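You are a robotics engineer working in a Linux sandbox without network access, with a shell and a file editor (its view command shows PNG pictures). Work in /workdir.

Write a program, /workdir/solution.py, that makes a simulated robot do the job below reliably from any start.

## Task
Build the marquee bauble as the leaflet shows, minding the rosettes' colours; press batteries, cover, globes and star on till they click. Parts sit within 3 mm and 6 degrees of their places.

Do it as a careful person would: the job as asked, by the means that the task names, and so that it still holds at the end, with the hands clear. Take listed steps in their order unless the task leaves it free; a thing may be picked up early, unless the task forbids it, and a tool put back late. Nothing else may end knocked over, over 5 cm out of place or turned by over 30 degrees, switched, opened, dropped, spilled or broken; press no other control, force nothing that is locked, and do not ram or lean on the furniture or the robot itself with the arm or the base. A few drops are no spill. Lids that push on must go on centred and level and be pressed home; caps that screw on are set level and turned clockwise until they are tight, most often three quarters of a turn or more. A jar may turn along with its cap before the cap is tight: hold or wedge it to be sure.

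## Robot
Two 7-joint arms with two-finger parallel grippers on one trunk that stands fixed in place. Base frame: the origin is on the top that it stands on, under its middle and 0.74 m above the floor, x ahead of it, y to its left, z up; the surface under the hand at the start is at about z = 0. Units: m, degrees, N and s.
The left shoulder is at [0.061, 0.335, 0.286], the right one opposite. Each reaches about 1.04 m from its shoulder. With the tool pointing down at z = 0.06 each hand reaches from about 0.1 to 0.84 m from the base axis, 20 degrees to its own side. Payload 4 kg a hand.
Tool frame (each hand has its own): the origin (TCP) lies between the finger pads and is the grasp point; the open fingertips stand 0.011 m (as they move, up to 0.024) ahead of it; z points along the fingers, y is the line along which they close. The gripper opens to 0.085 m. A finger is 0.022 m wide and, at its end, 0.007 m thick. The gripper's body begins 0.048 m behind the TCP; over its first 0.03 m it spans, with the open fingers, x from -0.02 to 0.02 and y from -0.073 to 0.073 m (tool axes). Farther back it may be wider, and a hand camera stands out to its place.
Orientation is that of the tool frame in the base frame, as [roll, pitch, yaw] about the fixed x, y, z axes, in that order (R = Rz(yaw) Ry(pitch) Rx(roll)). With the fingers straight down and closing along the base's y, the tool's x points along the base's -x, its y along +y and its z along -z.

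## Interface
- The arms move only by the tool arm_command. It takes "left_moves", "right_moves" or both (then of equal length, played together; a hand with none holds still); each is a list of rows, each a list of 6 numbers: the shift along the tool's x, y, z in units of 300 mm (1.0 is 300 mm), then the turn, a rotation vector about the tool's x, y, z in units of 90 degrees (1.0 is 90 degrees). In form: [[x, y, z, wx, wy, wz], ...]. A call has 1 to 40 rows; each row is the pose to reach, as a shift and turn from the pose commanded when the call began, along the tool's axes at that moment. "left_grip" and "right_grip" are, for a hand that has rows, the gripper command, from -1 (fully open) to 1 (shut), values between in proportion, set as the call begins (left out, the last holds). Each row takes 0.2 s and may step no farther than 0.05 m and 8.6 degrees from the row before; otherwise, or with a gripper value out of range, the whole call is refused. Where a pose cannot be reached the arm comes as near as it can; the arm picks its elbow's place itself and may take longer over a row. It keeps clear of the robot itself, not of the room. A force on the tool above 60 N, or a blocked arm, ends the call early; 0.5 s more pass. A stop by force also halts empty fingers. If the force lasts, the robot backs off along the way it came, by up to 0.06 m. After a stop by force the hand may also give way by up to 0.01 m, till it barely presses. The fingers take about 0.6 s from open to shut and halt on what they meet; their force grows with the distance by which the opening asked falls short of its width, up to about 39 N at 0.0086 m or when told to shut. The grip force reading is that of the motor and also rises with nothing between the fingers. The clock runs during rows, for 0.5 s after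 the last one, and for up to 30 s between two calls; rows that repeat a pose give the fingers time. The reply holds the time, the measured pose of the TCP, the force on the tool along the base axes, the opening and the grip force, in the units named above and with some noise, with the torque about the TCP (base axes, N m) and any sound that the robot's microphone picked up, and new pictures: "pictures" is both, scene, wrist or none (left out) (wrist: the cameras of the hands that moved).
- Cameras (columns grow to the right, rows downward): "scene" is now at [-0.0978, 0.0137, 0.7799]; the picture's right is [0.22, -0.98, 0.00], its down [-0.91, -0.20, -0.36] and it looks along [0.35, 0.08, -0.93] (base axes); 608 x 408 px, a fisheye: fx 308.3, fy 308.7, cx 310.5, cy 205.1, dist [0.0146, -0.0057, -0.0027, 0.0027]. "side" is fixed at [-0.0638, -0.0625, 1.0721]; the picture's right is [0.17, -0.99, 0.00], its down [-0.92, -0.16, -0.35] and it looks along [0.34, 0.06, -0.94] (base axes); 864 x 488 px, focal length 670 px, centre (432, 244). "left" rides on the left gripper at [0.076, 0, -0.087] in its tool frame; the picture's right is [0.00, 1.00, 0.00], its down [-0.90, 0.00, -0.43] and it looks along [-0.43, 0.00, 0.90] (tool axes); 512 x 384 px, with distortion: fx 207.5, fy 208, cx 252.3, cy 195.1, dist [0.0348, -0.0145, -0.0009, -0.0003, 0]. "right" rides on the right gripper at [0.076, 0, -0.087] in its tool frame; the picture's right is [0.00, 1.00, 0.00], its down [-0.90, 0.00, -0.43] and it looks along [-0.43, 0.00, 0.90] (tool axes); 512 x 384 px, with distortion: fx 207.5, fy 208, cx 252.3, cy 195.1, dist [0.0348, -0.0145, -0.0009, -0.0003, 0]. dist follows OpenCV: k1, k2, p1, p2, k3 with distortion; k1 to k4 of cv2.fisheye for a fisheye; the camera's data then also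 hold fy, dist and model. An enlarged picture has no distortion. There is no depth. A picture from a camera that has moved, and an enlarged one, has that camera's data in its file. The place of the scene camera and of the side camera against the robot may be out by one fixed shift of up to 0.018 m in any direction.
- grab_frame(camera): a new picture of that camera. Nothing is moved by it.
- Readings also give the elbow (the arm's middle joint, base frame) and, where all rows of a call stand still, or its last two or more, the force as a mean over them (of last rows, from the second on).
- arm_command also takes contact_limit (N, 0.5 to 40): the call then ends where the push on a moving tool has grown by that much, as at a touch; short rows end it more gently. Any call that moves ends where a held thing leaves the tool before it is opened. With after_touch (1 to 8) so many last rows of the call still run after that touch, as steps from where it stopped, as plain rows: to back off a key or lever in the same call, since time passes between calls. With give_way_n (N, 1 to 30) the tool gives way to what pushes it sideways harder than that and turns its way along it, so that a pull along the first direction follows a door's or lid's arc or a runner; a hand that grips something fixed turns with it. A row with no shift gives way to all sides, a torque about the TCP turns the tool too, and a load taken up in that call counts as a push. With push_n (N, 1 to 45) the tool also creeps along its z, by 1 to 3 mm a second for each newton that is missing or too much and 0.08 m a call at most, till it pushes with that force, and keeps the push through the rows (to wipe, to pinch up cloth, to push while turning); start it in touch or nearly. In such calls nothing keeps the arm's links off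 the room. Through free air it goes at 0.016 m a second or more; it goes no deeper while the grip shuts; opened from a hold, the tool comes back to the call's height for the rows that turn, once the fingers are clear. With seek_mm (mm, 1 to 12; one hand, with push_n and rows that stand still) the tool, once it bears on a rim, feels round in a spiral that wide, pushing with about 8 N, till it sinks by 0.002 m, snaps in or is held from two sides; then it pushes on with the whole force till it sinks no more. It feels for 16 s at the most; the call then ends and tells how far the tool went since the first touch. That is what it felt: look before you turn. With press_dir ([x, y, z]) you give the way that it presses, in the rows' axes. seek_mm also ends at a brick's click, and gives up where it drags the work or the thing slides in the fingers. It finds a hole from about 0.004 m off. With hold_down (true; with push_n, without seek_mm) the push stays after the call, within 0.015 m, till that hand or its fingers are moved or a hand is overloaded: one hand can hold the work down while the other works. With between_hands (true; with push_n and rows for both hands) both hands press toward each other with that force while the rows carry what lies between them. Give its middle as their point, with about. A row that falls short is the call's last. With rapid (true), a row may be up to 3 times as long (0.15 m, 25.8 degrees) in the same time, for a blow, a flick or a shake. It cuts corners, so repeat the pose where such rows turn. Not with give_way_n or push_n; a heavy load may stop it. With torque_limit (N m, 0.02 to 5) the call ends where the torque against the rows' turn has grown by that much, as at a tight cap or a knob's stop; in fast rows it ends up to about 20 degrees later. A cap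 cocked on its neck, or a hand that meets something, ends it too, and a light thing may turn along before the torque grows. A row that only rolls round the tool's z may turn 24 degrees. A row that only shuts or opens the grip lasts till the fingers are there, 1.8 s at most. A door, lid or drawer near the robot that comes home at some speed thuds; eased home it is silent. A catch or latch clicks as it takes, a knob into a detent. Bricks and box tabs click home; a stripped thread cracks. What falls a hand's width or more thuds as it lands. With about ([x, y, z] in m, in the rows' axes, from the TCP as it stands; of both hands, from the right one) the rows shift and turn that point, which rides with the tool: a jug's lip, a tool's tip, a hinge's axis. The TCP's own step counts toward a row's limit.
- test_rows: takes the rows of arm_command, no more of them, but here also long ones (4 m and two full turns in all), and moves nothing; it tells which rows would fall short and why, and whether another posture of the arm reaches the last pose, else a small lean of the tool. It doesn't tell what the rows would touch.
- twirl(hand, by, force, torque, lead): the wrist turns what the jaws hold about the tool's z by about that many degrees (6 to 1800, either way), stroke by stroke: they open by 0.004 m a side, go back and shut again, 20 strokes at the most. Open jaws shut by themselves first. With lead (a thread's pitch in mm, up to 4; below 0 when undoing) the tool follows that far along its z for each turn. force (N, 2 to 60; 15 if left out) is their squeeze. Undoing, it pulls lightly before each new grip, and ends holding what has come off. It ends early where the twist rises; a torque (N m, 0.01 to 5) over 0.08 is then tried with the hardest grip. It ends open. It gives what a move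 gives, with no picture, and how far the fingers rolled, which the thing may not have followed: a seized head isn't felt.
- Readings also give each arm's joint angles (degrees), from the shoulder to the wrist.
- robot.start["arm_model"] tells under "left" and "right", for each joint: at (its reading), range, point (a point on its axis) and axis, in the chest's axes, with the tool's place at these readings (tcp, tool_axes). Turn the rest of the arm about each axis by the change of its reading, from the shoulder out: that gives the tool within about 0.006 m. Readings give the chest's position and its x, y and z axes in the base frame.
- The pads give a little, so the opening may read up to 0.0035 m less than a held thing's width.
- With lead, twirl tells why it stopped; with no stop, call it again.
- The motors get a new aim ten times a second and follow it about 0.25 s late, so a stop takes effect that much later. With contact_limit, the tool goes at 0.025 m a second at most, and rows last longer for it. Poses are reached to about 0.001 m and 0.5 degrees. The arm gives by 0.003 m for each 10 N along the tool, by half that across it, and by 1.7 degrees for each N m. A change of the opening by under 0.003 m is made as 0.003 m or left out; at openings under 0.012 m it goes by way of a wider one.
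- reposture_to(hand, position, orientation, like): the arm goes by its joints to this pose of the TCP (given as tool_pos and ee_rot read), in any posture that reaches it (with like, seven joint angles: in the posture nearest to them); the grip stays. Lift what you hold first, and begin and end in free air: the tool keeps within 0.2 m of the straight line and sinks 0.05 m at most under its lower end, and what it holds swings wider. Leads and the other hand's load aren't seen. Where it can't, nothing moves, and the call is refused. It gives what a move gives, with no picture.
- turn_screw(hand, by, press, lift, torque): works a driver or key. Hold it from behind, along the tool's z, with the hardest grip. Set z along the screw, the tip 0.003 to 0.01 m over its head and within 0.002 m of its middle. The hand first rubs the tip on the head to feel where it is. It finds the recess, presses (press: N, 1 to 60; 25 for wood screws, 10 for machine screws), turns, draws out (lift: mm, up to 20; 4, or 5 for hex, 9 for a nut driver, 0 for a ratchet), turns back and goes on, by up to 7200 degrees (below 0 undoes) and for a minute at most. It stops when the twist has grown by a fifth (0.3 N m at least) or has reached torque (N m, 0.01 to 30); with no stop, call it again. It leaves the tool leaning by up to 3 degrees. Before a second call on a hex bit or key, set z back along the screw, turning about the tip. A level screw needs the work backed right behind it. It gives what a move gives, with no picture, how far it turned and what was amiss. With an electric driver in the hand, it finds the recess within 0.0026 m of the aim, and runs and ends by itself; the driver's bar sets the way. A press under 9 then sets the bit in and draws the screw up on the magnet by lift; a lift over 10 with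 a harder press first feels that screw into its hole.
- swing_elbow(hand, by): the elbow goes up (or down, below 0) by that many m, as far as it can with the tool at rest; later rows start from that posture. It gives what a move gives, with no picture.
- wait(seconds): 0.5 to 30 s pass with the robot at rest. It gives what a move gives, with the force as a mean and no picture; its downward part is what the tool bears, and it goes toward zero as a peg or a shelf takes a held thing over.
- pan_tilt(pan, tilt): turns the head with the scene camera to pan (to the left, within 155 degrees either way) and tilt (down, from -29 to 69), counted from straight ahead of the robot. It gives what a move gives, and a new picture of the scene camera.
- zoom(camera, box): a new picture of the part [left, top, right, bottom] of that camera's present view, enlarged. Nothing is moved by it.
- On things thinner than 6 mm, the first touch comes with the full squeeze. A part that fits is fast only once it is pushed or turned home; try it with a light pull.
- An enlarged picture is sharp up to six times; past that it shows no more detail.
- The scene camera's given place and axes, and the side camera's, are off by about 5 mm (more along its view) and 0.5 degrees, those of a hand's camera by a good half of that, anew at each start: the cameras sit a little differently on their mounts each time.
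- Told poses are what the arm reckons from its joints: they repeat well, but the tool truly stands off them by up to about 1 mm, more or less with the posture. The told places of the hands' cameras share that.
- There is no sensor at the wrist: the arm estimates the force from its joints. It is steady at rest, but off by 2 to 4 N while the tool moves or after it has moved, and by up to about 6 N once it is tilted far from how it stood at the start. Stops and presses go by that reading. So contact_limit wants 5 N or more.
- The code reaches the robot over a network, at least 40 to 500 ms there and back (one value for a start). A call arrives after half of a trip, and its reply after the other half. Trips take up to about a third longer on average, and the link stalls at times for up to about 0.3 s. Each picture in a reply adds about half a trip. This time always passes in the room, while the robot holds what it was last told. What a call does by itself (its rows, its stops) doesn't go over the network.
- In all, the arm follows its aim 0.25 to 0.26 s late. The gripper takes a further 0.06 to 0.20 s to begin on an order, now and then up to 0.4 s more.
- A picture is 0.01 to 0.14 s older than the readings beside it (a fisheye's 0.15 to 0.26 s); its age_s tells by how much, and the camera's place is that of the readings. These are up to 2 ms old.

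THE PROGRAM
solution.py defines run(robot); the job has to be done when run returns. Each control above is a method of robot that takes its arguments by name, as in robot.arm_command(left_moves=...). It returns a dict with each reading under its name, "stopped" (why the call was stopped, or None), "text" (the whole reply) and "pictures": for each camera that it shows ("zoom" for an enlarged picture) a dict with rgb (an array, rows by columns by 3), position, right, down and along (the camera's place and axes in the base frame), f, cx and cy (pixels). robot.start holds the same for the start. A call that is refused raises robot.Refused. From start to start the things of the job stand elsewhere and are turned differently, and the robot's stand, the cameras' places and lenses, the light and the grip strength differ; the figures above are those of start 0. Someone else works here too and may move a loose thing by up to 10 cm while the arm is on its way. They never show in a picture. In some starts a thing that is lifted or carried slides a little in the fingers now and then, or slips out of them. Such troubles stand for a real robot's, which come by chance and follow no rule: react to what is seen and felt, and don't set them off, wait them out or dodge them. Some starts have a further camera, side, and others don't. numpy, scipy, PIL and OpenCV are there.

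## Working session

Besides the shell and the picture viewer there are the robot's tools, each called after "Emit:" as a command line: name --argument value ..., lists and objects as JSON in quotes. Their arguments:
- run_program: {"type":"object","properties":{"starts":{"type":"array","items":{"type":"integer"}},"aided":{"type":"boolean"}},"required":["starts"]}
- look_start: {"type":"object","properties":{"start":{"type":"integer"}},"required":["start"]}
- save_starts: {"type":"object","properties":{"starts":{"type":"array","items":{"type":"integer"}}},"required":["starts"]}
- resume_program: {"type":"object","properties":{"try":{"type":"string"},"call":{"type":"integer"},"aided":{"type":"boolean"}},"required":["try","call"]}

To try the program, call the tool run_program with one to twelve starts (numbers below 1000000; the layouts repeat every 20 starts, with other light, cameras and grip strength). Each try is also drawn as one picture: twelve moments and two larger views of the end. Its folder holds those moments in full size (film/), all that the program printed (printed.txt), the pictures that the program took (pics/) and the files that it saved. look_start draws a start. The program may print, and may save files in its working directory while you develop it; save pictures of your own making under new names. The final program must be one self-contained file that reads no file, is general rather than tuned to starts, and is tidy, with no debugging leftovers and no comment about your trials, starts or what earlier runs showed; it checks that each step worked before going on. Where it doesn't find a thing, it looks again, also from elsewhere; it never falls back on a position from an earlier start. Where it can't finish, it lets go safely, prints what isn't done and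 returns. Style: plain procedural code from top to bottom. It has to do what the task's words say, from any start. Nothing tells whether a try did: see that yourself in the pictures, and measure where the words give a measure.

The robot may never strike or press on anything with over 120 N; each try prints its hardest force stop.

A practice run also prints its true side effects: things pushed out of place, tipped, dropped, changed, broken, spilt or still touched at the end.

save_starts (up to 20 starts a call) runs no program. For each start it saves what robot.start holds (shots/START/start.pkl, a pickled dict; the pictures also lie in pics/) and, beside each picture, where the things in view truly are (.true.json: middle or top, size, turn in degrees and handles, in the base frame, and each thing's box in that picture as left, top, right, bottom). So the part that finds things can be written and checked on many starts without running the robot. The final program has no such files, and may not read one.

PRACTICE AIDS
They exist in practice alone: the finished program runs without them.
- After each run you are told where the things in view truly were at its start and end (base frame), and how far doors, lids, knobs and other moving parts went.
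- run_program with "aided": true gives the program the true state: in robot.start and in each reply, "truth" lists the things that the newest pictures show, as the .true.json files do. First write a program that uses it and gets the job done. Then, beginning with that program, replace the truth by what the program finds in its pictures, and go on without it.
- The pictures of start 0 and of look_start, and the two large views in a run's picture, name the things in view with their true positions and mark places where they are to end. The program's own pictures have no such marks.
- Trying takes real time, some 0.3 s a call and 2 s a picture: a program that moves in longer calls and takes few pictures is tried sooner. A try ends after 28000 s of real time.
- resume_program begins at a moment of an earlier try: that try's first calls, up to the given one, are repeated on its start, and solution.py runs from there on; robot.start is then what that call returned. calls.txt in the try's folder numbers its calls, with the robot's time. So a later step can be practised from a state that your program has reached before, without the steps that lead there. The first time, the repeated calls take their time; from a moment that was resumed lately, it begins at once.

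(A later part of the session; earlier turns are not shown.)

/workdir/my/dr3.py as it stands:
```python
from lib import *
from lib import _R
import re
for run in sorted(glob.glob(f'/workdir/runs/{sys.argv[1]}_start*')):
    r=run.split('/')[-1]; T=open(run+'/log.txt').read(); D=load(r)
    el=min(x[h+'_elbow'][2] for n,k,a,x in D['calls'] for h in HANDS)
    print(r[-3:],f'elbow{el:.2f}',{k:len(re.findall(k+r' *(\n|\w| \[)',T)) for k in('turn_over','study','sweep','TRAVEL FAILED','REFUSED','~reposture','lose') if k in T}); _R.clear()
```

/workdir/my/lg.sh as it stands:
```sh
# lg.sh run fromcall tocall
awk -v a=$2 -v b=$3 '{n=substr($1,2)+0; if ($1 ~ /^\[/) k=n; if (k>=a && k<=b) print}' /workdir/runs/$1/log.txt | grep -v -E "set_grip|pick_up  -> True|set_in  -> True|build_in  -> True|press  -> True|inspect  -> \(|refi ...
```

Emit:
run_program --starts '[100,101,103,104,106,107,109,111,113,115,116,118]'

```text
start 100: the program ran to its end; ended at 1144 s after 888 calls; force stops 0; side effects: none; picture: runs/024_start100/film.png
truly, at the start (base frame, m): plaid insert middle [0.44, 0.363, 0.019], turned -140.0 degrees; paper rosette middle [0.477, -0.19, 0.016], turned -90.0 degrees; paper rosette middle [0.402, -0.265, 0.016], turned -90.0 degrees; paper rosette middle [0.477, -0.34, 0.016], turned -90.0 degrees; paper rosette middle [0.402, -0.34, 0.016], turned -90.0 degrees; paper rosette middle [0.477, -0.265, 0.016], turned -90.0 degrees; paper rosette middle [0.402, -0.19, 0.016], turned -90.0 degrees; light globe middle [0.368, -0.142, 0.019], turned 1.0 degrees; light globe middle [0.435, -0.438, 0.013], turned -112.0 degrees; light globe middle [0.252, -0.144, 0.019], turned -176.0 degrees; light globe middle [0.311, -0.408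, 0.019], turned 171.0 degrees; light globe middle [0.302, -0.343, 0.019], turned -144.0 degrees; light globe middle [0.316, -0.195, 0.019], turned -78.0 degrees; glitter star middle [0.136, 0.206, 0.007], turned -148.0 degrees; battery middle [0.273, 0.32, 0.013], turned -90.0 degrees; battery middle [0.273, 0.23, 0.013], turned -90.0 degrees
truly, at the end (base frame, m): plaid insert middle [0.35, -0.013, 0.029], turned 88.0 degrees; paper rosette middle [0.349, -0.072, 0.024], turned -76.0 degrees; paper rosette middle [0.401, -0.044, 0.024], turned -64.0 degrees; paper rosette middle [0.297, -0.041, 0.024], turned -26.0 degrees; paper rosette middle [0.352, 0.046, 0.024], turned -33.0 degrees; paper rosette middle [0.299, 0.019, 0.024], turned -48.0 degrees; paper rosette middle [0.404, 0.016, 0.024], turned -63.0 degrees; light globe middle [0.401, -0.045, 0.043], turned -53.0 degrees; light globe middle [0.353, 0.046, 0.043], turned -137.0 degrees; light globe middle [0.3, 0.018, 0.043], turned -68.0 degrees; light globe middle [0.297, -0.042, 0.043], turned -135.0 degrees; light globe middle [0.348, -0.074, 0.043], turned -39.0 degrees; light globe middle [0.403, 0.015, 0.043], turned -82.0 degrees; glitter star middle [0.349, -0.014, 0.038], turned 124.0 degrees; battery middle [0.465, -0.018, 0.023], turned -92.0 degrees; battery middle [0.49, -0.019, 0.023], turned -92.0 degrees
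The bauble is built.
t=1144 calls=888 pics=133 cpu=105

start 101: the program ran to its end; ended at 1042 s after 790 calls; force stops 0; side effects: none; picture: runs/024_start101/film.png
truly, at the start (base frame, m): plaid insert middle [0.473, 0.342, 0.021], turned 92.0 degrees; paper rosette middle [0.477, -0.19, 0.016], turned -90.0 degrees; paper rosette middle [0.402, -0.265, 0.016], turned -90.0 degrees; paper rosette middle [0.477, -0.34, 0.016], turned -90.0 degrees; paper rosette middle [0.402, -0.34, 0.016], turned -90.0 degrees; paper rosette middle [0.477, -0.265, 0.016], turned -90.0 degrees; paper rosette middle [0.402, -0.19, 0.016], turned -90.0 degrees; light globe middle [0.347, -0.279, 0.018], turned -65.0 degrees; light globe middle [0.447, -0.448, 0.013], turned -94.0 degrees; light globe middle [0.31, -0.408, 0.018], turned -166.0 degrees; light globe middle [0.282, -0.187, 0.018], turned -10.0 degrees; light globe middle [0.344, -0.355, 0.018], turned -39.0 degrees; light globe middle [0.25, -0.228, 0.018], turned 99.0 degrees; glitter star middle [0.125, 0.093, 0.007], turned -122.0 degrees; battery middle [0.273, 0.32, 0.013], turned -90.0 degrees; battery middle [0.273, 0.23, 0.013], turned -90.0 degrees
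truly, at the end (base frame, m): plaid insert middle [0.352, -0.014, 0.029], turned 90.0 degrees; paper rosette middle [0.351, -0.074, 0.024], turned -73.0 degrees; paper rosette middle [0.403, -0.044, 0.024], turned -71.0 degrees; paper rosette middle [0.3, -0.044, 0.024], turned -42.0 degrees; paper rosette middle [0.352, 0.045, 0.024], turned -43.0 degrees; paper rosette middle [0.3, 0.015, 0.024], turned -43.0 degrees; paper rosette middle [0.404, 0.016, 0.024], turned -73.0 degrees; light globe middle [0.403, 0.015, 0.043], turned 22.0 degrees; light globe middle [0.351, 0.045, 0.043], turned -164.0 degrees; light globe middle [0.351, -0.075, 0.043], turned -66.0 degrees; light globe middle [0.299, 0.015, 0.043], turned -25.0 degrees; light globe middle [0.403, -0.045, 0.043], turned -20.0 degrees; light globe middle [0.299, -0.045, 0.043], turned -82.0 degrees; glitter star middle [0.353, -0.011, 0.038], turned -19.0 degrees; battery middle [0.466, -0.015, 0.023], turned -91.0 degrees; battery middle [0.491, -0.015, 0.023], turned -90.0 degrees
The bauble is built.
t=1042 calls=790 pics=126 cpu=95

start 103: the program ran to its end; ended at 880 s after 726 calls; force stops 0; side effects: none; picture: runs/024_start103/film.png
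truly, at the start (base frame, m): plaid insert middle [0.417, 0.275, 0.024], turned -90.0 degrees; paper rosette middle [0.477, -0.19, 0.016], turned -90.0 degrees; paper rosette middle [0.402, -0.265, 0.016], turned -90.0 degrees; paper rosette middle [0.477, -0.34, 0.016], turned -90.0 degrees; paper rosette middle [0.402, -0.34, 0.016], turned -90.0 degrees; paper rosette middle [0.477, -0.265, 0.016], turned -90.0 degrees; paper rosette middle [0.402, -0.19, 0.016], turned -90.0 degrees; light globe middle [0.29, -0.365, 0.018], turned 161.0 degrees; light globe middle [0.479, -0.439, 0.012], turned -102.0 degrees; light globe middle [0.293, -0.273, 0.018], turned -57.0 degrees; light globe middle [0.345, -0.143, 0.018], turned -169.0 degrees; light globe middle [0.395, -0.405, 0.018], turned -151.0 degrees; light globe middle [0.292, -0.433, 0.012], turned -84.0 degrees; glitter star middle [0.143, 0.018, 0.007], turned 158.0 degrees; battery middle [0.273, 0.32, 0.013], turned -90.0 degrees; battery middle [0.273, 0.23, 0.013], turned -90.0 degrees
truly, at the end (base frame, m): plaid insert middle [0.352, -0.014, 0.029], turned -90.0 degrees; paper rosette middle [0.351, -0.073, 0.024], turned -62.0 degrees; paper rosette middle [0.403, -0.044, 0.024], turned -61.0 degrees; paper rosette middle [0.3, -0.043, 0.024], turned -45.0 degrees; paper rosette middle [0.353, 0.045, 0.024], turned -29.0 degrees; paper rosette middle [0.3, 0.017, 0.024], turned -44.0 degrees; paper rosette middle [0.405, 0.017, 0.024], turned -73.0 degrees; light globe middle [0.352, -0.073, 0.043], turned -82.0 degrees; light globe middle [0.353, 0.047, 0.043], turned -132.0 degrees; light globe middle [0.404, -0.044, 0.043], turned -37.0 degrees; light globe middle [0.405, 0.016, 0.043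], turned -83.0 degrees; light globe middle [0.301, 0.017, 0.043], turned -67.0 degrees; light globe middle [0.3, -0.043, 0.043], turned -21.0 degrees; glitter star middle [0.354, -0.014, 0.038], turned -91.0 degrees; battery middle [0.467, -0.014, 0.023], turned -90.0 degrees; battery middle [0.492, -0.014, 0.023], turned -90.0 degrees
The bauble is built.
t=880 calls=726 pics=122 cpu=91

start 104: the program ran to its end; ended at 982 s after 883 calls; force stops 0; side effects: none; picture: runs/024_start104/film.png
truly, at the start (base frame, m): plaid insert middle [0.446, 0.359, 0.019], turned 46.0 degrees; paper rosette middle [0.477, -0.19, 0.016], turned -90.0 degrees; paper rosette middle [0.402, -0.265, 0.016], turned -90.0 degrees; paper rosette middle [0.477, -0.34, 0.016], turned -90.0 degrees; paper rosette middle [0.402, -0.34, 0.016], turned -90.0 degrees; paper rosette middle [0.477, -0.265, 0.016], turned -90.0 degrees; paper rosette middle [0.402, -0.19, 0.016], turned -90.0 degrees; light globe middle [0.317, -0.272, 0.018], turned -57.0 degrees; light globe middle [0.359, -0.426, 0.013], turned -118.0 degrees; light globe middle [0.545, -0.328, 0.013], turned -26.0 degrees; light globe middle [0.215, -0.412, 0.012], turned 148.0 degrees; light globe middle [0.442, -0.398, 0.018], turned -108.0 degrees; light globe middle [0.294, -0.369, 0.018], turned -154.0 degrees; glitter star middle [0.115, 0.139, 0.007], turned -140.0 degrees; battery middle [0.273, 0.32, 0.013], turned -90.0 degrees; battery middle [0.273, 0.23, 0.013], turned -90.0 degrees
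truly, at the end (base frame, m): plaid insert middle [0.352, -0.017, 0.029], turned -90.0 degrees; paper rosette middle [0.353, -0.077, 0.024], turned -74.0 degrees; paper rosette middle [0.404, -0.046, 0.024], turned -60.0 degrees; paper rosette middle [0.3, -0.047, 0.024], turned -32.0 degrees; paper rosette middle [0.351, 0.043, 0.024], turned -43.0 degrees; paper rosette middle [0.3, 0.013, 0.024], turned -43.0 degrees; paper rosette middle [0.404, 0.013, 0.024], turned -70.0 degrees; light globe middle [0.403, 0.014, 0.043], turned 23.0 degrees; light globe middle [0.3, -0.046, 0.043], turned -127.0 degrees; light globe middle [0.351, 0.044, 0.043], turned -26.0 degrees; light globe middle [0.404, -0.046, 0.043], turned -65.0 degrees; light globe middle [0.352, -0.076, 0.043], turned -12.0 degrees; light globe middle [0.299, 0.014, 0.043], turned 93.0 degrees; glitter star middle [0.352, -0.019, 0.038], turned -162.0 degrees; battery middle [0.466, -0.015, 0.023], turned -90.0 degrees; battery middle [0.491, -0.015, 0.023], turned -90.0 degrees
The bauble is built.
t=982 calls=883 pics=143 cpu=133

start 106: the program ran to its end; ended at 942 s after 846 calls; force stops 0; side effects: none; picture: runs/024_start106/film.png
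truly, at the start (base frame, m): plaid insert middle [0.449, 0.4, 0.02], turned 178.0 degrees; paper rosette middle [0.477, -0.14, 0.016], turned -90.0 degrees; paper rosette middle [0.402, -0.215, 0.016], turned -90.0 degrees; paper rosette middle [0.477, -0.29, 0.016], turned -90.0 degrees; paper rosette middle [0.402, -0.29, 0.016], turned -90.0 degrees; paper rosette middle [0.477, -0.215, 0.016], turned -90.0 degrees; paper rosette middle [0.402, -0.14, 0.016], turned -90.0 degrees; light globe middle [0.431, -0.356, 0.018], turned -68.0 degrees; light globe middle [0.331, -0.279, 0.019], turned -1.0 degrees; light globe middle [0.575, -0.221, 0.012], turned -31.0 degrees; light globe middle [0.291, -0.382, 0.012], turned -51.0 degrees; light globe middle [0.217, -0.262, 0.012], turned 167.0 degrees; light globe middle [0.216, -0.127, 0.012], turned 161.0 degrees; glitter star middle [0.166, 0.158, 0.007], turned 10.0 degrees; battery middle [0.273, 0.37, 0.013], turned -90.0 degrees; battery middle [0.273, 0.28, 0.013], turned -90.0 degrees
truly, at the end (base frame, m): plaid insert middle [0.353, 0.038, 0.029], turned 89.0 degrees; paper rosette middle [0.351, -0.021, 0.024], turned -74.0 degrees; paper rosette middle [0.404, 0.008, 0.024], turned -62.0 degrees; paper rosette middle [0.405, 0.068, 0.024], turned -42.0 degrees; paper rosette middle [0.354, 0.098, 0.024], turned -44.0 degrees; paper rosette middle [0.302, 0.07, 0.024], turned -48.0 degrees; paper rosette middle [0.3, 0.01, 0.024], turned -59.0 degrees; light globe middle [0.351, -0.022, 0.043], turned -20.0 degrees; light globe middle [0.404, 0.067, 0.043], turned -69.0 degrees; light globe middle [0.301, 0.069, 0.043], turned 9.0 degrees; light globe middle [0.353, 0.098, 0.043], turned -55.0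 degrees; light globe middle [0.299, 0.009, 0.043], turned 26.0 degrees; light globe middle [0.403, 0.007, 0.043], turned -83.0 degrees; glitter star middle [0.355, 0.038, 0.038], turned -91.0 degrees; battery middle [0.466, 0.036, 0.023], turned -91.0 degrees; battery middle [0.492, 0.035, 0.023], turned -91.0 degrees
The bauble is built.
t=942 calls=846 pics=138 cpu=102

start 107: the program ran to its end; ended at 1082 s after 766 calls; force stops 0; side effects: none; picture: runs/024_start107/film.png
truly, at the start (base frame, m): plaid insert middle [0.407, 0.486, 0.018], turned -2.0 degrees; paper rosette middle [0.477, -0.09, 0.016], turned -90.0 degrees; paper rosette middle [0.402, -0.165, 0.016], turned -90.0 degrees; paper rosette middle [0.477, -0.24, 0.016], turned -90.0 degrees; paper rosette middle [0.402, -0.24, 0.016], turned -90.0 degrees; paper rosette middle [0.477, -0.165, 0.016], turned -90.0 degrees; paper rosette middle [0.402, -0.09, 0.016], turned -90.0 degrees; light globe middle [0.251, -0.066, 0.018], turned 91.0 degrees; light globe middle [0.223, 0.046, 0.014], turned 163.0 degrees; light globe middle [0.324, -0.125, 0.018], turned 18.0 degrees; light globe middle [0.268, -0.159, 0.018], turned 47.0 degrees; light globe middle [0.268, -0.272, 0.018], turned 103.0 degrees; light globe middle [0.336, -0.299, 0.018], turned -67.0 degrees; glitter star middle [0.332, 0.321, 0.013], turned 49.0 degrees; battery middle [0.273, 0.42, 0.013], turned -90.0 degrees; battery middle [0.273, 0.33, 0.013], turned -90.0 degrees
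truly, at the end (base frame, m): plaid insert middle [0.35, 0.084, 0.029], turned -90.0 degrees; paper rosette middle [0.351, 0.144, 0.024], turned -60.0 degrees; paper rosette middle [0.401, 0.055, 0.024], turned -73.0 degrees; paper rosette middle [0.403, 0.115, 0.024], turned -57.0 degrees; paper rosette middle [0.35, 0.025, 0.024], turned -57.0 degrees; paper rosette middle [0.298, 0.114, 0.024], turned -46.0 degrees; paper rosette middle [0.299, 0.054, 0.024], turned -73.0 degrees; light globe middle [0.402, 0.114, 0.043], turned 81.0 degrees; light globe middle [0.298, 0.114, 0.043], turned -68.0 degrees; light globe middle [0.402, 0.054, 0.043], turned 23.0 degrees; light globe middle [0.35, 0.024, 0.043], turned -67.0 degrees; light globe middle [0.298, 0.054, 0.043], turned -54.0 degrees; light globe middle [0.349, 0.144, 0.043], turned -55.0 degrees; glitter star middle [0.348, 0.086, 0.038], turned 52.0 degrees; battery middle [0.464, 0.084, 0.023], turned -91.0 degrees; battery middle [0.489, 0.084, 0.023], turned -91.0 degrees
The bauble is built.
t=1082 calls=766 pics=125 cpu=93

start 109: the program ran to its end; ended at 1166 s after 766 calls; force stops 0; side effects: none; picture: runs/024_start109/film.png
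truly, at the start (base frame, m): plaid insert middle [0.481, 0.336, 0.021], turned 97.0 degrees; paper rosette middle [0.477, -0.19, 0.016], turned -90.0 degrees; paper rosette middle [0.402, -0.265, 0.016], turned -90.0 degrees; paper rosette middle [0.477, -0.34, 0.016], turned -90.0 degrees; paper rosette middle [0.402, -0.34, 0.016], turned -90.0 degrees; paper rosette middle [0.477, -0.265, 0.016], turned -90.0 degrees; paper rosette middle [0.402, -0.19, 0.016], turned -90.0 degrees; light globe middle [0.353, -0.143, 0.018], turned 67.0 degrees; light globe middle [0.218, -0.337, 0.012], turned -149.0 degrees; light globe middle [0.484, -0.451, 0.012], turned -137.0 degrees; light globe middle [0.35, -0.321, 0.018], turned 146.0 degrees; light globe middle [0.374, -0.408, 0.018], turned -88.0 degrees; light globe middle [0.236, -0.263, 0.018], turned -161.0 degrees; glitter star middle [0.315, 0.166, 0.013], turned 77.0 degrees; battery middle [0.273, 0.32, 0.013], turned -90.0 degrees; battery middle [0.273, 0.23, 0.013], turned -90.0 degrees
truly, at the end (base frame, m): plaid insert middle [0.351, -0.015, 0.029], turned 92.0 degrees; paper rosette middle [0.354, -0.075, 0.024], turned -70.0 degrees; paper rosette middle [0.297, 0.012, 0.024], turned -43.0 degrees; paper rosette middle [0.301, -0.048, 0.024], turned -40.0 degrees; paper rosette middle [0.347, 0.044, 0.024], turned -40.0 degrees; paper rosette middle [0.404, -0.043, 0.024], turned -59.0 degrees; paper rosette middle [0.401, 0.017, 0.024], turned -70.0 degrees; light globe middle [0.401, 0.016, 0.043], turned 67.0 degrees; light globe middle [0.297, 0.012, 0.043], turned -18.0 degrees; light globe middle [0.348, 0.044, 0.043], turned 173.0 degrees; light globe middle [0.403, -0.044, 0.043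], turned -36.0 degrees; light globe middle [0.3, -0.048, 0.043], turned -22.0 degrees; light globe middle [0.353, -0.076, 0.043], turned -37.0 degrees; glitter star middle [0.349, -0.017, 0.038], turned 127.0 degrees; battery middle [0.464, -0.011, 0.023], turned -88.0 degrees; battery middle [0.49, -0.01, 0.023], turned -88.0 degrees
The bauble is built.
t=1166 calls=766 pics=128 cpu=102

start 111: the program ran to its end; ended at 876 s after 748 calls; force stops 0; side effects: none; picture: runs/024_start111/film.png
truly, at the start (base frame, m): plaid insert middle [0.411, 0.279, 0.022], turned -165.0 degrees; paper rosette middle [0.477, -0.24, 0.016], turned -90.0 degrees; paper rosette middle [0.402, -0.315, 0.016], turned -90.0 degrees; paper rosette middle [0.477, -0.39, 0.016], turned -90.0 degrees; paper rosette middle [0.402, -0.39, 0.016], turned -90.0 degrees; paper rosette middle [0.477, -0.315, 0.016], turned -90.0 degrees; paper rosette middle [0.402, -0.24, 0.016], turned -90.0 degrees; light globe middle [0.293, -0.206, 0.019], turned 106.0 degrees; light globe middle [0.287, -0.471, 0.017], turned -90.0 degrees; light globe middle [0.35, -0.312, 0.019], turned 157.0 degrees; light globe middle [0.434, -0.499, 0.012], turned -63.0 degrees; light globe middle [0.503, -0.458, 0.019], turned -24.0 degrees; light globe middle [0.215, -0.349, 0.012], turned 151.0 degrees; glitter star middle [0.238, 0.07, 0.013], turned -170.0 degrees; battery middle [0.273, 0.27, 0.013], turned -90.0 degrees; battery middle [0.273, 0.18, 0.013], turned -90.0 degrees
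truly, at the end (base frame, m): plaid insert middle [0.354, -0.067, 0.029], turned 90.0 degrees; paper rosette middle [0.353, -0.127, 0.024], turned -75.0 degrees; paper rosette middle [0.405, -0.096, 0.024], turned -57.0 degrees; paper rosette middle [0.302, -0.097, 0.024], turned -33.0 degrees; paper rosette middle [0.352, -0.007, 0.024], turned -30.0 degrees; paper rosette middle [0.301, -0.037, 0.024], turned -44.0 degrees; paper rosette middle [0.405, -0.037, 0.024], turned -57.0 degrees; light globe middle [0.354, -0.126, 0.043], turned -37.0 degrees; light globe middle [0.353, -0.006, 0.043], turned -66.0 degrees; light globe middle [0.405, -0.036, 0.043], turned -37.0 degrees; light globe middle [0.301, -0.097, 0.043], turned 7.0 degrees; light globe middle [0.301, -0.037, 0.043], turned 8.0 degrees; light globe middle [0.405, -0.096, 0.043], turned -68.0 degrees; glitter star middle [0.356, -0.067, 0.038], turned -88.0 degrees; battery middle [0.467, -0.065, 0.023], turned -90.0 degrees; battery middle [0.493, -0.065, 0.023], turned -90.0 degrees
The bauble is built.
t=876 calls=748 pics=126 cpu=97

start 113: the program ran to its end; ended at 323 s after 187 calls; force stops 0; side effects: none; picture: runs/024_start113/film.png
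truly, at the start (base frame, m): plaid insert middle [0.388, 0.393, 0.017], turned 179.0 degrees; paper rosette middle [0.477, -0.19, 0.016], turned -90.0 degrees; paper rosette middle [0.402, -0.265, 0.016], turned -90.0 degrees; paper rosette middle [0.477, -0.34, 0.016], turned -90.0 degrees; paper rosette middle [0.402, -0.34, 0.016], turned -90.0 degrees; paper rosette middle [0.477, -0.265, 0.016], turned -90.0 degrees; paper rosette middle [0.402, -0.19, 0.016], turned -90.0 degrees; light globe middle [0.322, -0.143, 0.019], turned 126.0 degrees; light globe middle [0.312, -0.327, 0.019], turned -155.0 degrees; light globe middle [0.51, -0.439, 0.012], turned -62.0 degrees; light globe middle [0.29, -0.389, 0.019], turned 130.0 degrees; light globe middle [0.24, -0.375, 0.019], turned 3.0 degrees; light globe middle [0.258, -0.151, 0.019], turned 163.0 degrees; glitter star middle [0.355, 0.131, 0.013], turned 177.0 degrees; battery middle [0.273, 0.32, 0.013], turned -90.0 degrees; battery middle [0.273, 0.23, 0.013], turned -90.0 degrees
truly, at the end (base frame, m): plaid insert middle [0.388, 0.393, 0.017], turned 179.0 degrees; paper rosette middle [0.477, -0.19, 0.016], turned -90.0 degrees; paper rosette middle [0.402, -0.265, 0.016], turned -90.0 degrees; paper rosette middle [0.477, -0.34, 0.016], turned -90.0 degrees; paper rosette middle [0.402, -0.34, 0.016], turned -90.0 degrees; paper rosette middle [0.477, -0.265, 0.016], turned -90.0 degrees; paper rosette middle [0.402, -0.19, 0.016], turned -90.0 degrees; light globe middle [0.318, -0.146, 0.018], turned -172.0 degrees; light globe middle [0.314, -0.331, 0.018], turned -93.0 degrees; light globe middle [0.51, -0.439, 0.012], turned -62.0 degrees; light globe middle [0.287, -0.392, 0.018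], turned -169.0 degrees; light globe middle [0.24, -0.379, 0.018], turned -58.0 degrees; light globe middle [0.257, -0.155, 0.018], turned -136.0 degrees; glitter star middle [0.355, 0.131, 0.013], turned 177.0 degrees; battery middle [0.112, 0.316, 0.007], turned -98.0 degrees; battery middle [0.493, -0.016, 0.023], turned -91.0 degrees
Not done: battery, cover, insert, gold rosette, green rosette, red rosette, gold rosette, green rosette, red rosette, globe, globe, globe, globe, globe, globe, star
t=323 calls=187 pics=62 cpu=109

start 115: the program ran to its end; ended at 1071 s after 778 calls; force stops 0; side effects: none; picture: runs/024_start115/film.png
truly, at the start (base frame, m): plaid insert middle [0.418, 0.447, 0.02], turned 170.0 degrees; paper rosette middle [0.477, -0.09, 0.016], turned -90.0 degrees; paper rosette middle [0.402, -0.165, 0.016], turned -90.0 degrees; paper rosette middle [0.477, -0.24, 0.016], turned -90.0 degrees; paper rosette middle [0.402, -0.24, 0.016], turned -90.0 degrees; paper rosette middle [0.477, -0.165, 0.016], turned -90.0 degrees; paper rosette middle [0.402, -0.09, 0.016], turned -90.0 degrees; light globe middle [0.218, 0.028, 0.012], turned 131.0 degrees; light globe middle [0.345, -0.075, 0.018], turned -174.0 degrees; light globe middle [0.351, -0.273, 0.018], turned -18.0 degrees; light globe middle [0.541, -0.282, 0.013], turned -40.0 degrees; light globe middle [0.278, -0.212, 0.018], turned 17.0 degrees; light globe middle [0.274, -0.284, 0.018], turned 101.0 degrees; glitter star middle [0.172, 0.368, 0.007], turned -148.0 degrees; battery middle [0.273, 0.42, 0.013], turned -90.0 degrees; battery middle [0.273, 0.33, 0.013], turned -90.0 degrees
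truly, at the end (base frame, m): plaid insert middle [0.352, 0.081, 0.029], turned 90.0 degrees; paper rosette middle [0.353, 0.141, 0.024], turned -59.0 degrees; paper rosette middle [0.404, 0.052, 0.024], turned -72.0 degrees; paper rosette middle [0.301, 0.051, 0.024], turned -43.0 degrees; paper rosette middle [0.353, 0.022, 0.024], turned -57.0 degrees; paper rosette middle [0.3, 0.111, 0.024], turned -45.0 degrees; paper rosette middle [0.403, 0.111, 0.024], turned -71.0 degrees; light globe middle [0.3, 0.111, 0.043], turned -127.0 degrees; light globe middle [0.301, 0.051, 0.043], turned -5.0 degrees; light globe middle [0.404, 0.111, 0.043], turned -23.0 degrees; light globe middle [0.352, 0.141, 0.043], turned -19.0 degrees; light globe middle [0.404, 0.051, 0.043], turned -23.0 degrees; light globe middle [0.353, 0.021, 0.043], turned -24.0 degrees; glitter star middle [0.35, 0.08, 0.038], turned 125.0 degrees; battery middle [0.467, 0.081, 0.023], turned -90.0 degrees; battery middle [0.492, 0.081, 0.023], turned -90.0 degrees
The bauble is built.
t=1070 calls=778 pics=129 cpu=107

start 116: the program ran to its end; ended at 927 s after 784 calls; force stops 0; side effects: none; picture: runs/024_start116/film.png
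truly, at the start (base frame, m): plaid insert middle [0.436, 0.245, 0.02], turned -115.0 degrees; paper rosette middle [0.477, -0.29, 0.016], turned -90.0 degrees; paper rosette middle [0.402, -0.365, 0.016], turned -90.0 degrees; paper rosette middle [0.477, -0.44, 0.016], turned -90.0 degrees; paper rosette middle [0.402, -0.44, 0.016], turned -90.0 degrees; paper rosette middle [0.477, -0.365, 0.016], turned -90.0 degrees; paper rosette middle [0.402, -0.29, 0.016], turned -90.0 degrees; light globe middle [0.541, -0.406, 0.013], turned -57.0 degrees; light globe middle [0.373, -0.503, 0.019], turned 22.0 degrees; light globe middle [0.528, -0.481, 0.019], turned -112.0 degrees; light globe middle [0.25, -0.333, 0.019], turned 14.0 degrees; light globe middle [0.295, -0.24, 0.019], turned 82.0 degrees; light globe middle [0.348, -0.416, 0.019], turned -127.0 degrees; glitter star middle [0.22, 0.126, 0.009], turned 87.0 degrees; battery middle [0.273, 0.22, 0.013], turned -90.0 degrees; battery middle [0.273, 0.13, 0.013], turned -90.0 degrees
truly, at the end (base frame, m): plaid insert middle [0.353, -0.115, 0.029], turned -91.0 degrees; paper rosette middle [0.355, -0.055, 0.024], turned -61.0 degrees; paper rosette middle [0.404, -0.145, 0.024], turned -60.0 degrees; paper rosette middle [0.406, -0.085, 0.024], turned -47.0 degrees; paper rosette middle [0.352, -0.175, 0.024], turned -42.0 degrees; paper rosette middle [0.302, -0.083, 0.024], turned -49.0 degrees; paper rosette middle [0.301, -0.143, 0.024], turned -59.0 degrees; light globe middle [0.355, -0.053, 0.043], turned -26.0 degrees; light globe middle [0.301, -0.143, 0.043], turned -68.0 degrees; light globe middle [0.302, -0.083, 0.043], turned -159.0 degrees; light globe middle [0.406, -0.084,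 0.043], turned -37.0 degrees; light globe middle [0.353, -0.173, 0.043], turned -37.0 degrees; light globe middle [0.405, -0.144, 0.043], turned -37.0 degrees; glitter star middle [0.354, -0.117, 0.038], turned -163.0 degrees; battery middle [0.468, -0.116, 0.023], turned -91.0 degrees; battery middle [0.493, -0.116, 0.023], turned -91.0 degrees
The bauble is built.
t=926 calls=784 pics=129 cpu=95

start 118: the program ran to its end; ended at 958 s after 870 calls; force stops 0; side effects: none; picture: runs/024_start118/film.png
truly, at the start (base frame, m): plaid insert middle [0.474, 0.349, 0.02], turned -14.0 degrees; paper rosette middle [0.477, -0.19, 0.016], turned -90.0 degrees; paper rosette middle [0.402, -0.265, 0.016], turned -90.0 degrees; paper rosette middle [0.477, -0.34, 0.016], turned -90.0 degrees; paper rosette middle [0.402, -0.34, 0.016], turned -90.0 degrees; paper rosette middle [0.477, -0.265, 0.016], turned -90.0 degrees; paper rosette middle [0.402, -0.19, 0.016], turned -90.0 degrees; light globe middle [0.266, -0.448, 0.012], turned -90.0 degrees; light globe middle [0.526, -0.289, 0.019], turned 111.0 degrees; light globe middle [0.403, -0.432, 0.013], turned -131.0 degrees; light globe middle [0.246, -0.316, 0.019], turned 121.0 degrees; light globe middle [0.264, -0.164, 0.019], turned -25.0 degrees; light globe middle [0.329, -0.454, 0.013], turned -60.0 degrees; glitter star middle [0.124, 0.227, 0.007], turned -88.0 degrees; battery middle [0.273, 0.32, 0.013], turned -90.0 degrees; battery middle [0.273, 0.23, 0.013], turned -90.0 degrees
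truly, at the end (base frame, m): plaid insert middle [0.35, -0.014, 0.029], turned -91.0 degrees; paper rosette middle [0.351, -0.074, 0.024], turned -60.0 degrees; paper rosette middle [0.298, 0.016, 0.024], turned -46.0 degrees; paper rosette middle [0.401, 0.016, 0.024], turned -47.0 degrees; paper rosette middle [0.35, 0.045, 0.024], turned -46.0 degrees; paper rosette middle [0.401, -0.044, 0.024], turned -61.0 degrees; paper rosette middle [0.299, -0.044, 0.024], turned -59.0 degrees; light globe middle [0.298, -0.044, 0.043], turned 81.0 degrees; light globe middle [0.298, 0.016, 0.043], turned -24.0 degrees; light globe middle [0.35, 0.046, 0.043], turned -26.0 degrees; light globe middle [0.402, -0.044, 0.043], turned -42.0 degrees; light globe middle [0.402, 0.016, 0.043], turned -77.0 degrees; light globe middle [0.35, -0.074, 0.043], turned 84.0 degrees; glitter star middle [0.352, -0.014, 0.038], turned -89.0 degrees; battery middle [0.464, -0.014, 0.023], turned -90.0 degrees; battery middle [0.49, -0.014, 0.023], turned -90.0 degrees
The bauble is built.
t=958 calls=870 pics=144 cpu=158
```

```bash
cd /workdir/my; sh lg.sh ../runs/024_start113 66 190 150 | grep -v "refit" | cut -c1-140 | head -60; python3 nat.py 024 | cut -c1-300; python3 dr3.py 024
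```

```text
[68] plan_grasp -> (left,[275. 319.7 32.7]y-90.2l[5. -5.1],0.0283,14.3) 
[71] plan_grasp -> (left,[275.1 319.1 33.2]y-90.3l[5. -5.4],0.0283,14.3) 
[75] feel -> 0.373 l err[0. 0.5] at [275.1 319.6 33.6]y-90.3l[4.9 -5.5] F[2.6 -1.3 -0.7] o28.1 q7 96 
[76] shows_back -> False pic70 
[78] ~ {} [275.6 319.8 124.1] F [1.3 -1.1 -0.8] None stopped in row 3 (left hand): the held thing left the tool; the comman 
[82] plan_grasp -> (left,[275.1 319.1 33.2]y-90.3l[5. -5.4],0.0283,14.3) 
[85] inspect -> None 
[86] plan_grasp -> None 
[86] plan_grasp -> None 
[86] pick_up -> False 
[86] pick_up battery [259.3 -573.3 7.2]y157.1l[-0. 0.] False False
[88] plan_grasp -> (right,[259.3 -573.3 27.7]y-22.9l[-0. 0.],0.0283,14.3) 
[91] inspect -> None cpu6
[92] inspect -> None cpu5
[92] pick_up -> False 
[92] survey 
[96] leaflet_pose -> [351.9 -26.3 -0.]y0.1l[-0. 0.] 
[96] pick_up battery [259.4 -573.3 7.2]y157.1l[-0. 0.] False False
[97] plan_grasp -> (right,[259.4 -573.3 27.7]y-22.9l[-0. 0.],0.0283,14.3) 
[100] inspect -> None cpu6
[101] inspect -> None cpu5
[101] pick_up -> False 
[101] pick_up battery [324. -597.2 7.2]y158.4l[-0.1 0.] False False
[102] plan_grasp -> (right,[324. -597.2 27.7]y-21.6l[-0.1 0.],0.0283,14.3) 
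[105] inspect -> None cpu4
[106] inspect -> None cpu4
[106] pick_up -> False 
[106] sweep (battery)
[146] pick_up battery [113.3 318.8 7.2]y80.6l[-0. 0.] False False
[146] plan_grasp -> None 
[146] plan_grasp -> None 
[146] pick_up -> False 
[146] pick_up battery [271.9 -585.8 7.2]y162.3l[-0.1 0.] False False
[147] plan_grasp -> (right,[271.9 -585.8 27.7]y-17.7l[-0.1 0.],0.0283,14.3) 
[150] inspect -> None cpu3
[151] inspect -> None cpu3
[151] pick_up -> False 
[151] pick_up battery [211.5 -489.9 7.2]y85.1l[-0. -0.] False False
[152] plan_grasp -> (right,[211.2 -493.5 27.4]y-94.9l[-0.9 -10.],0.0283,14.3) 
[155] inspect -> None 
[156] inspect -> None cpu3
[156] pick_up -> False 
[156] pick_up battery [354.7 -557.1 7.2]y34.8l[-0. -0.] False False
[157] plan_grasp -> (right,[354.7 -557.1 27.7]y-145.2l[-0. -0.],0.0283,14.3) 
[160] inspect -> None cpu2
[161] inspect -> None cpu4
[161] pick_up -> False 
[161] pick_up battery [311.8 -489.8 7.2]y39.9l[0. 0.] False False
[162] plan_grasp -> (right,[311.8 -489.8 27.7]y-140.1l[0. 0.],0.0283,14.3) 
[165] inspect -> None cpu5
[166] inspect -> None cpu3
[166] pick_up -> False 
[166] pick_up battery [389.3 -644.5 7.2]y88.8l[-0. -0.1] False False
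[167] plan_grasp -> (right,[389.3 -644.6 27.7]y-91.2l[-0. -0.1],0.0283,14.3) 
[170] inspect -> None cpu3
[171] inspect -> None cpu3
[171] pick_up -> False 
[171] survey 
[176] leaflet_pose -> [351.9 -26.3 -0.]y0.1l[-0. 0.] 
[176] pick_up battery [259.5 -573.3 7.2]y157.2l[-0.1 0.] False False
024_start104 insert#4@170 z126 d4  [] | globe#13@458 z126 d93 thud [] | globe#21@644 z124 d1  []
024_start113 battery#2@78 z124 d3  []
024_start118 star#23@812 z125 d315 thud []
100 elbow0.12 {}
101 elbow0.34 {'REFUSED': 1, '~reposture': 1}
103 elbow0.24 {}
104 elbow0.32 {'lose': 1}
106 elbow0.33 {}
107 elbow0.28 {}
109 elbow0.18 {}
111 elbow0.15 {}
113 elbow0.55 {'sweep': 0}
115 elbow0.24 {}
116 elbow0.16 {}
118 elbow0.39 {'study': 1, '~reposture': 1, 'lose': 1}
```

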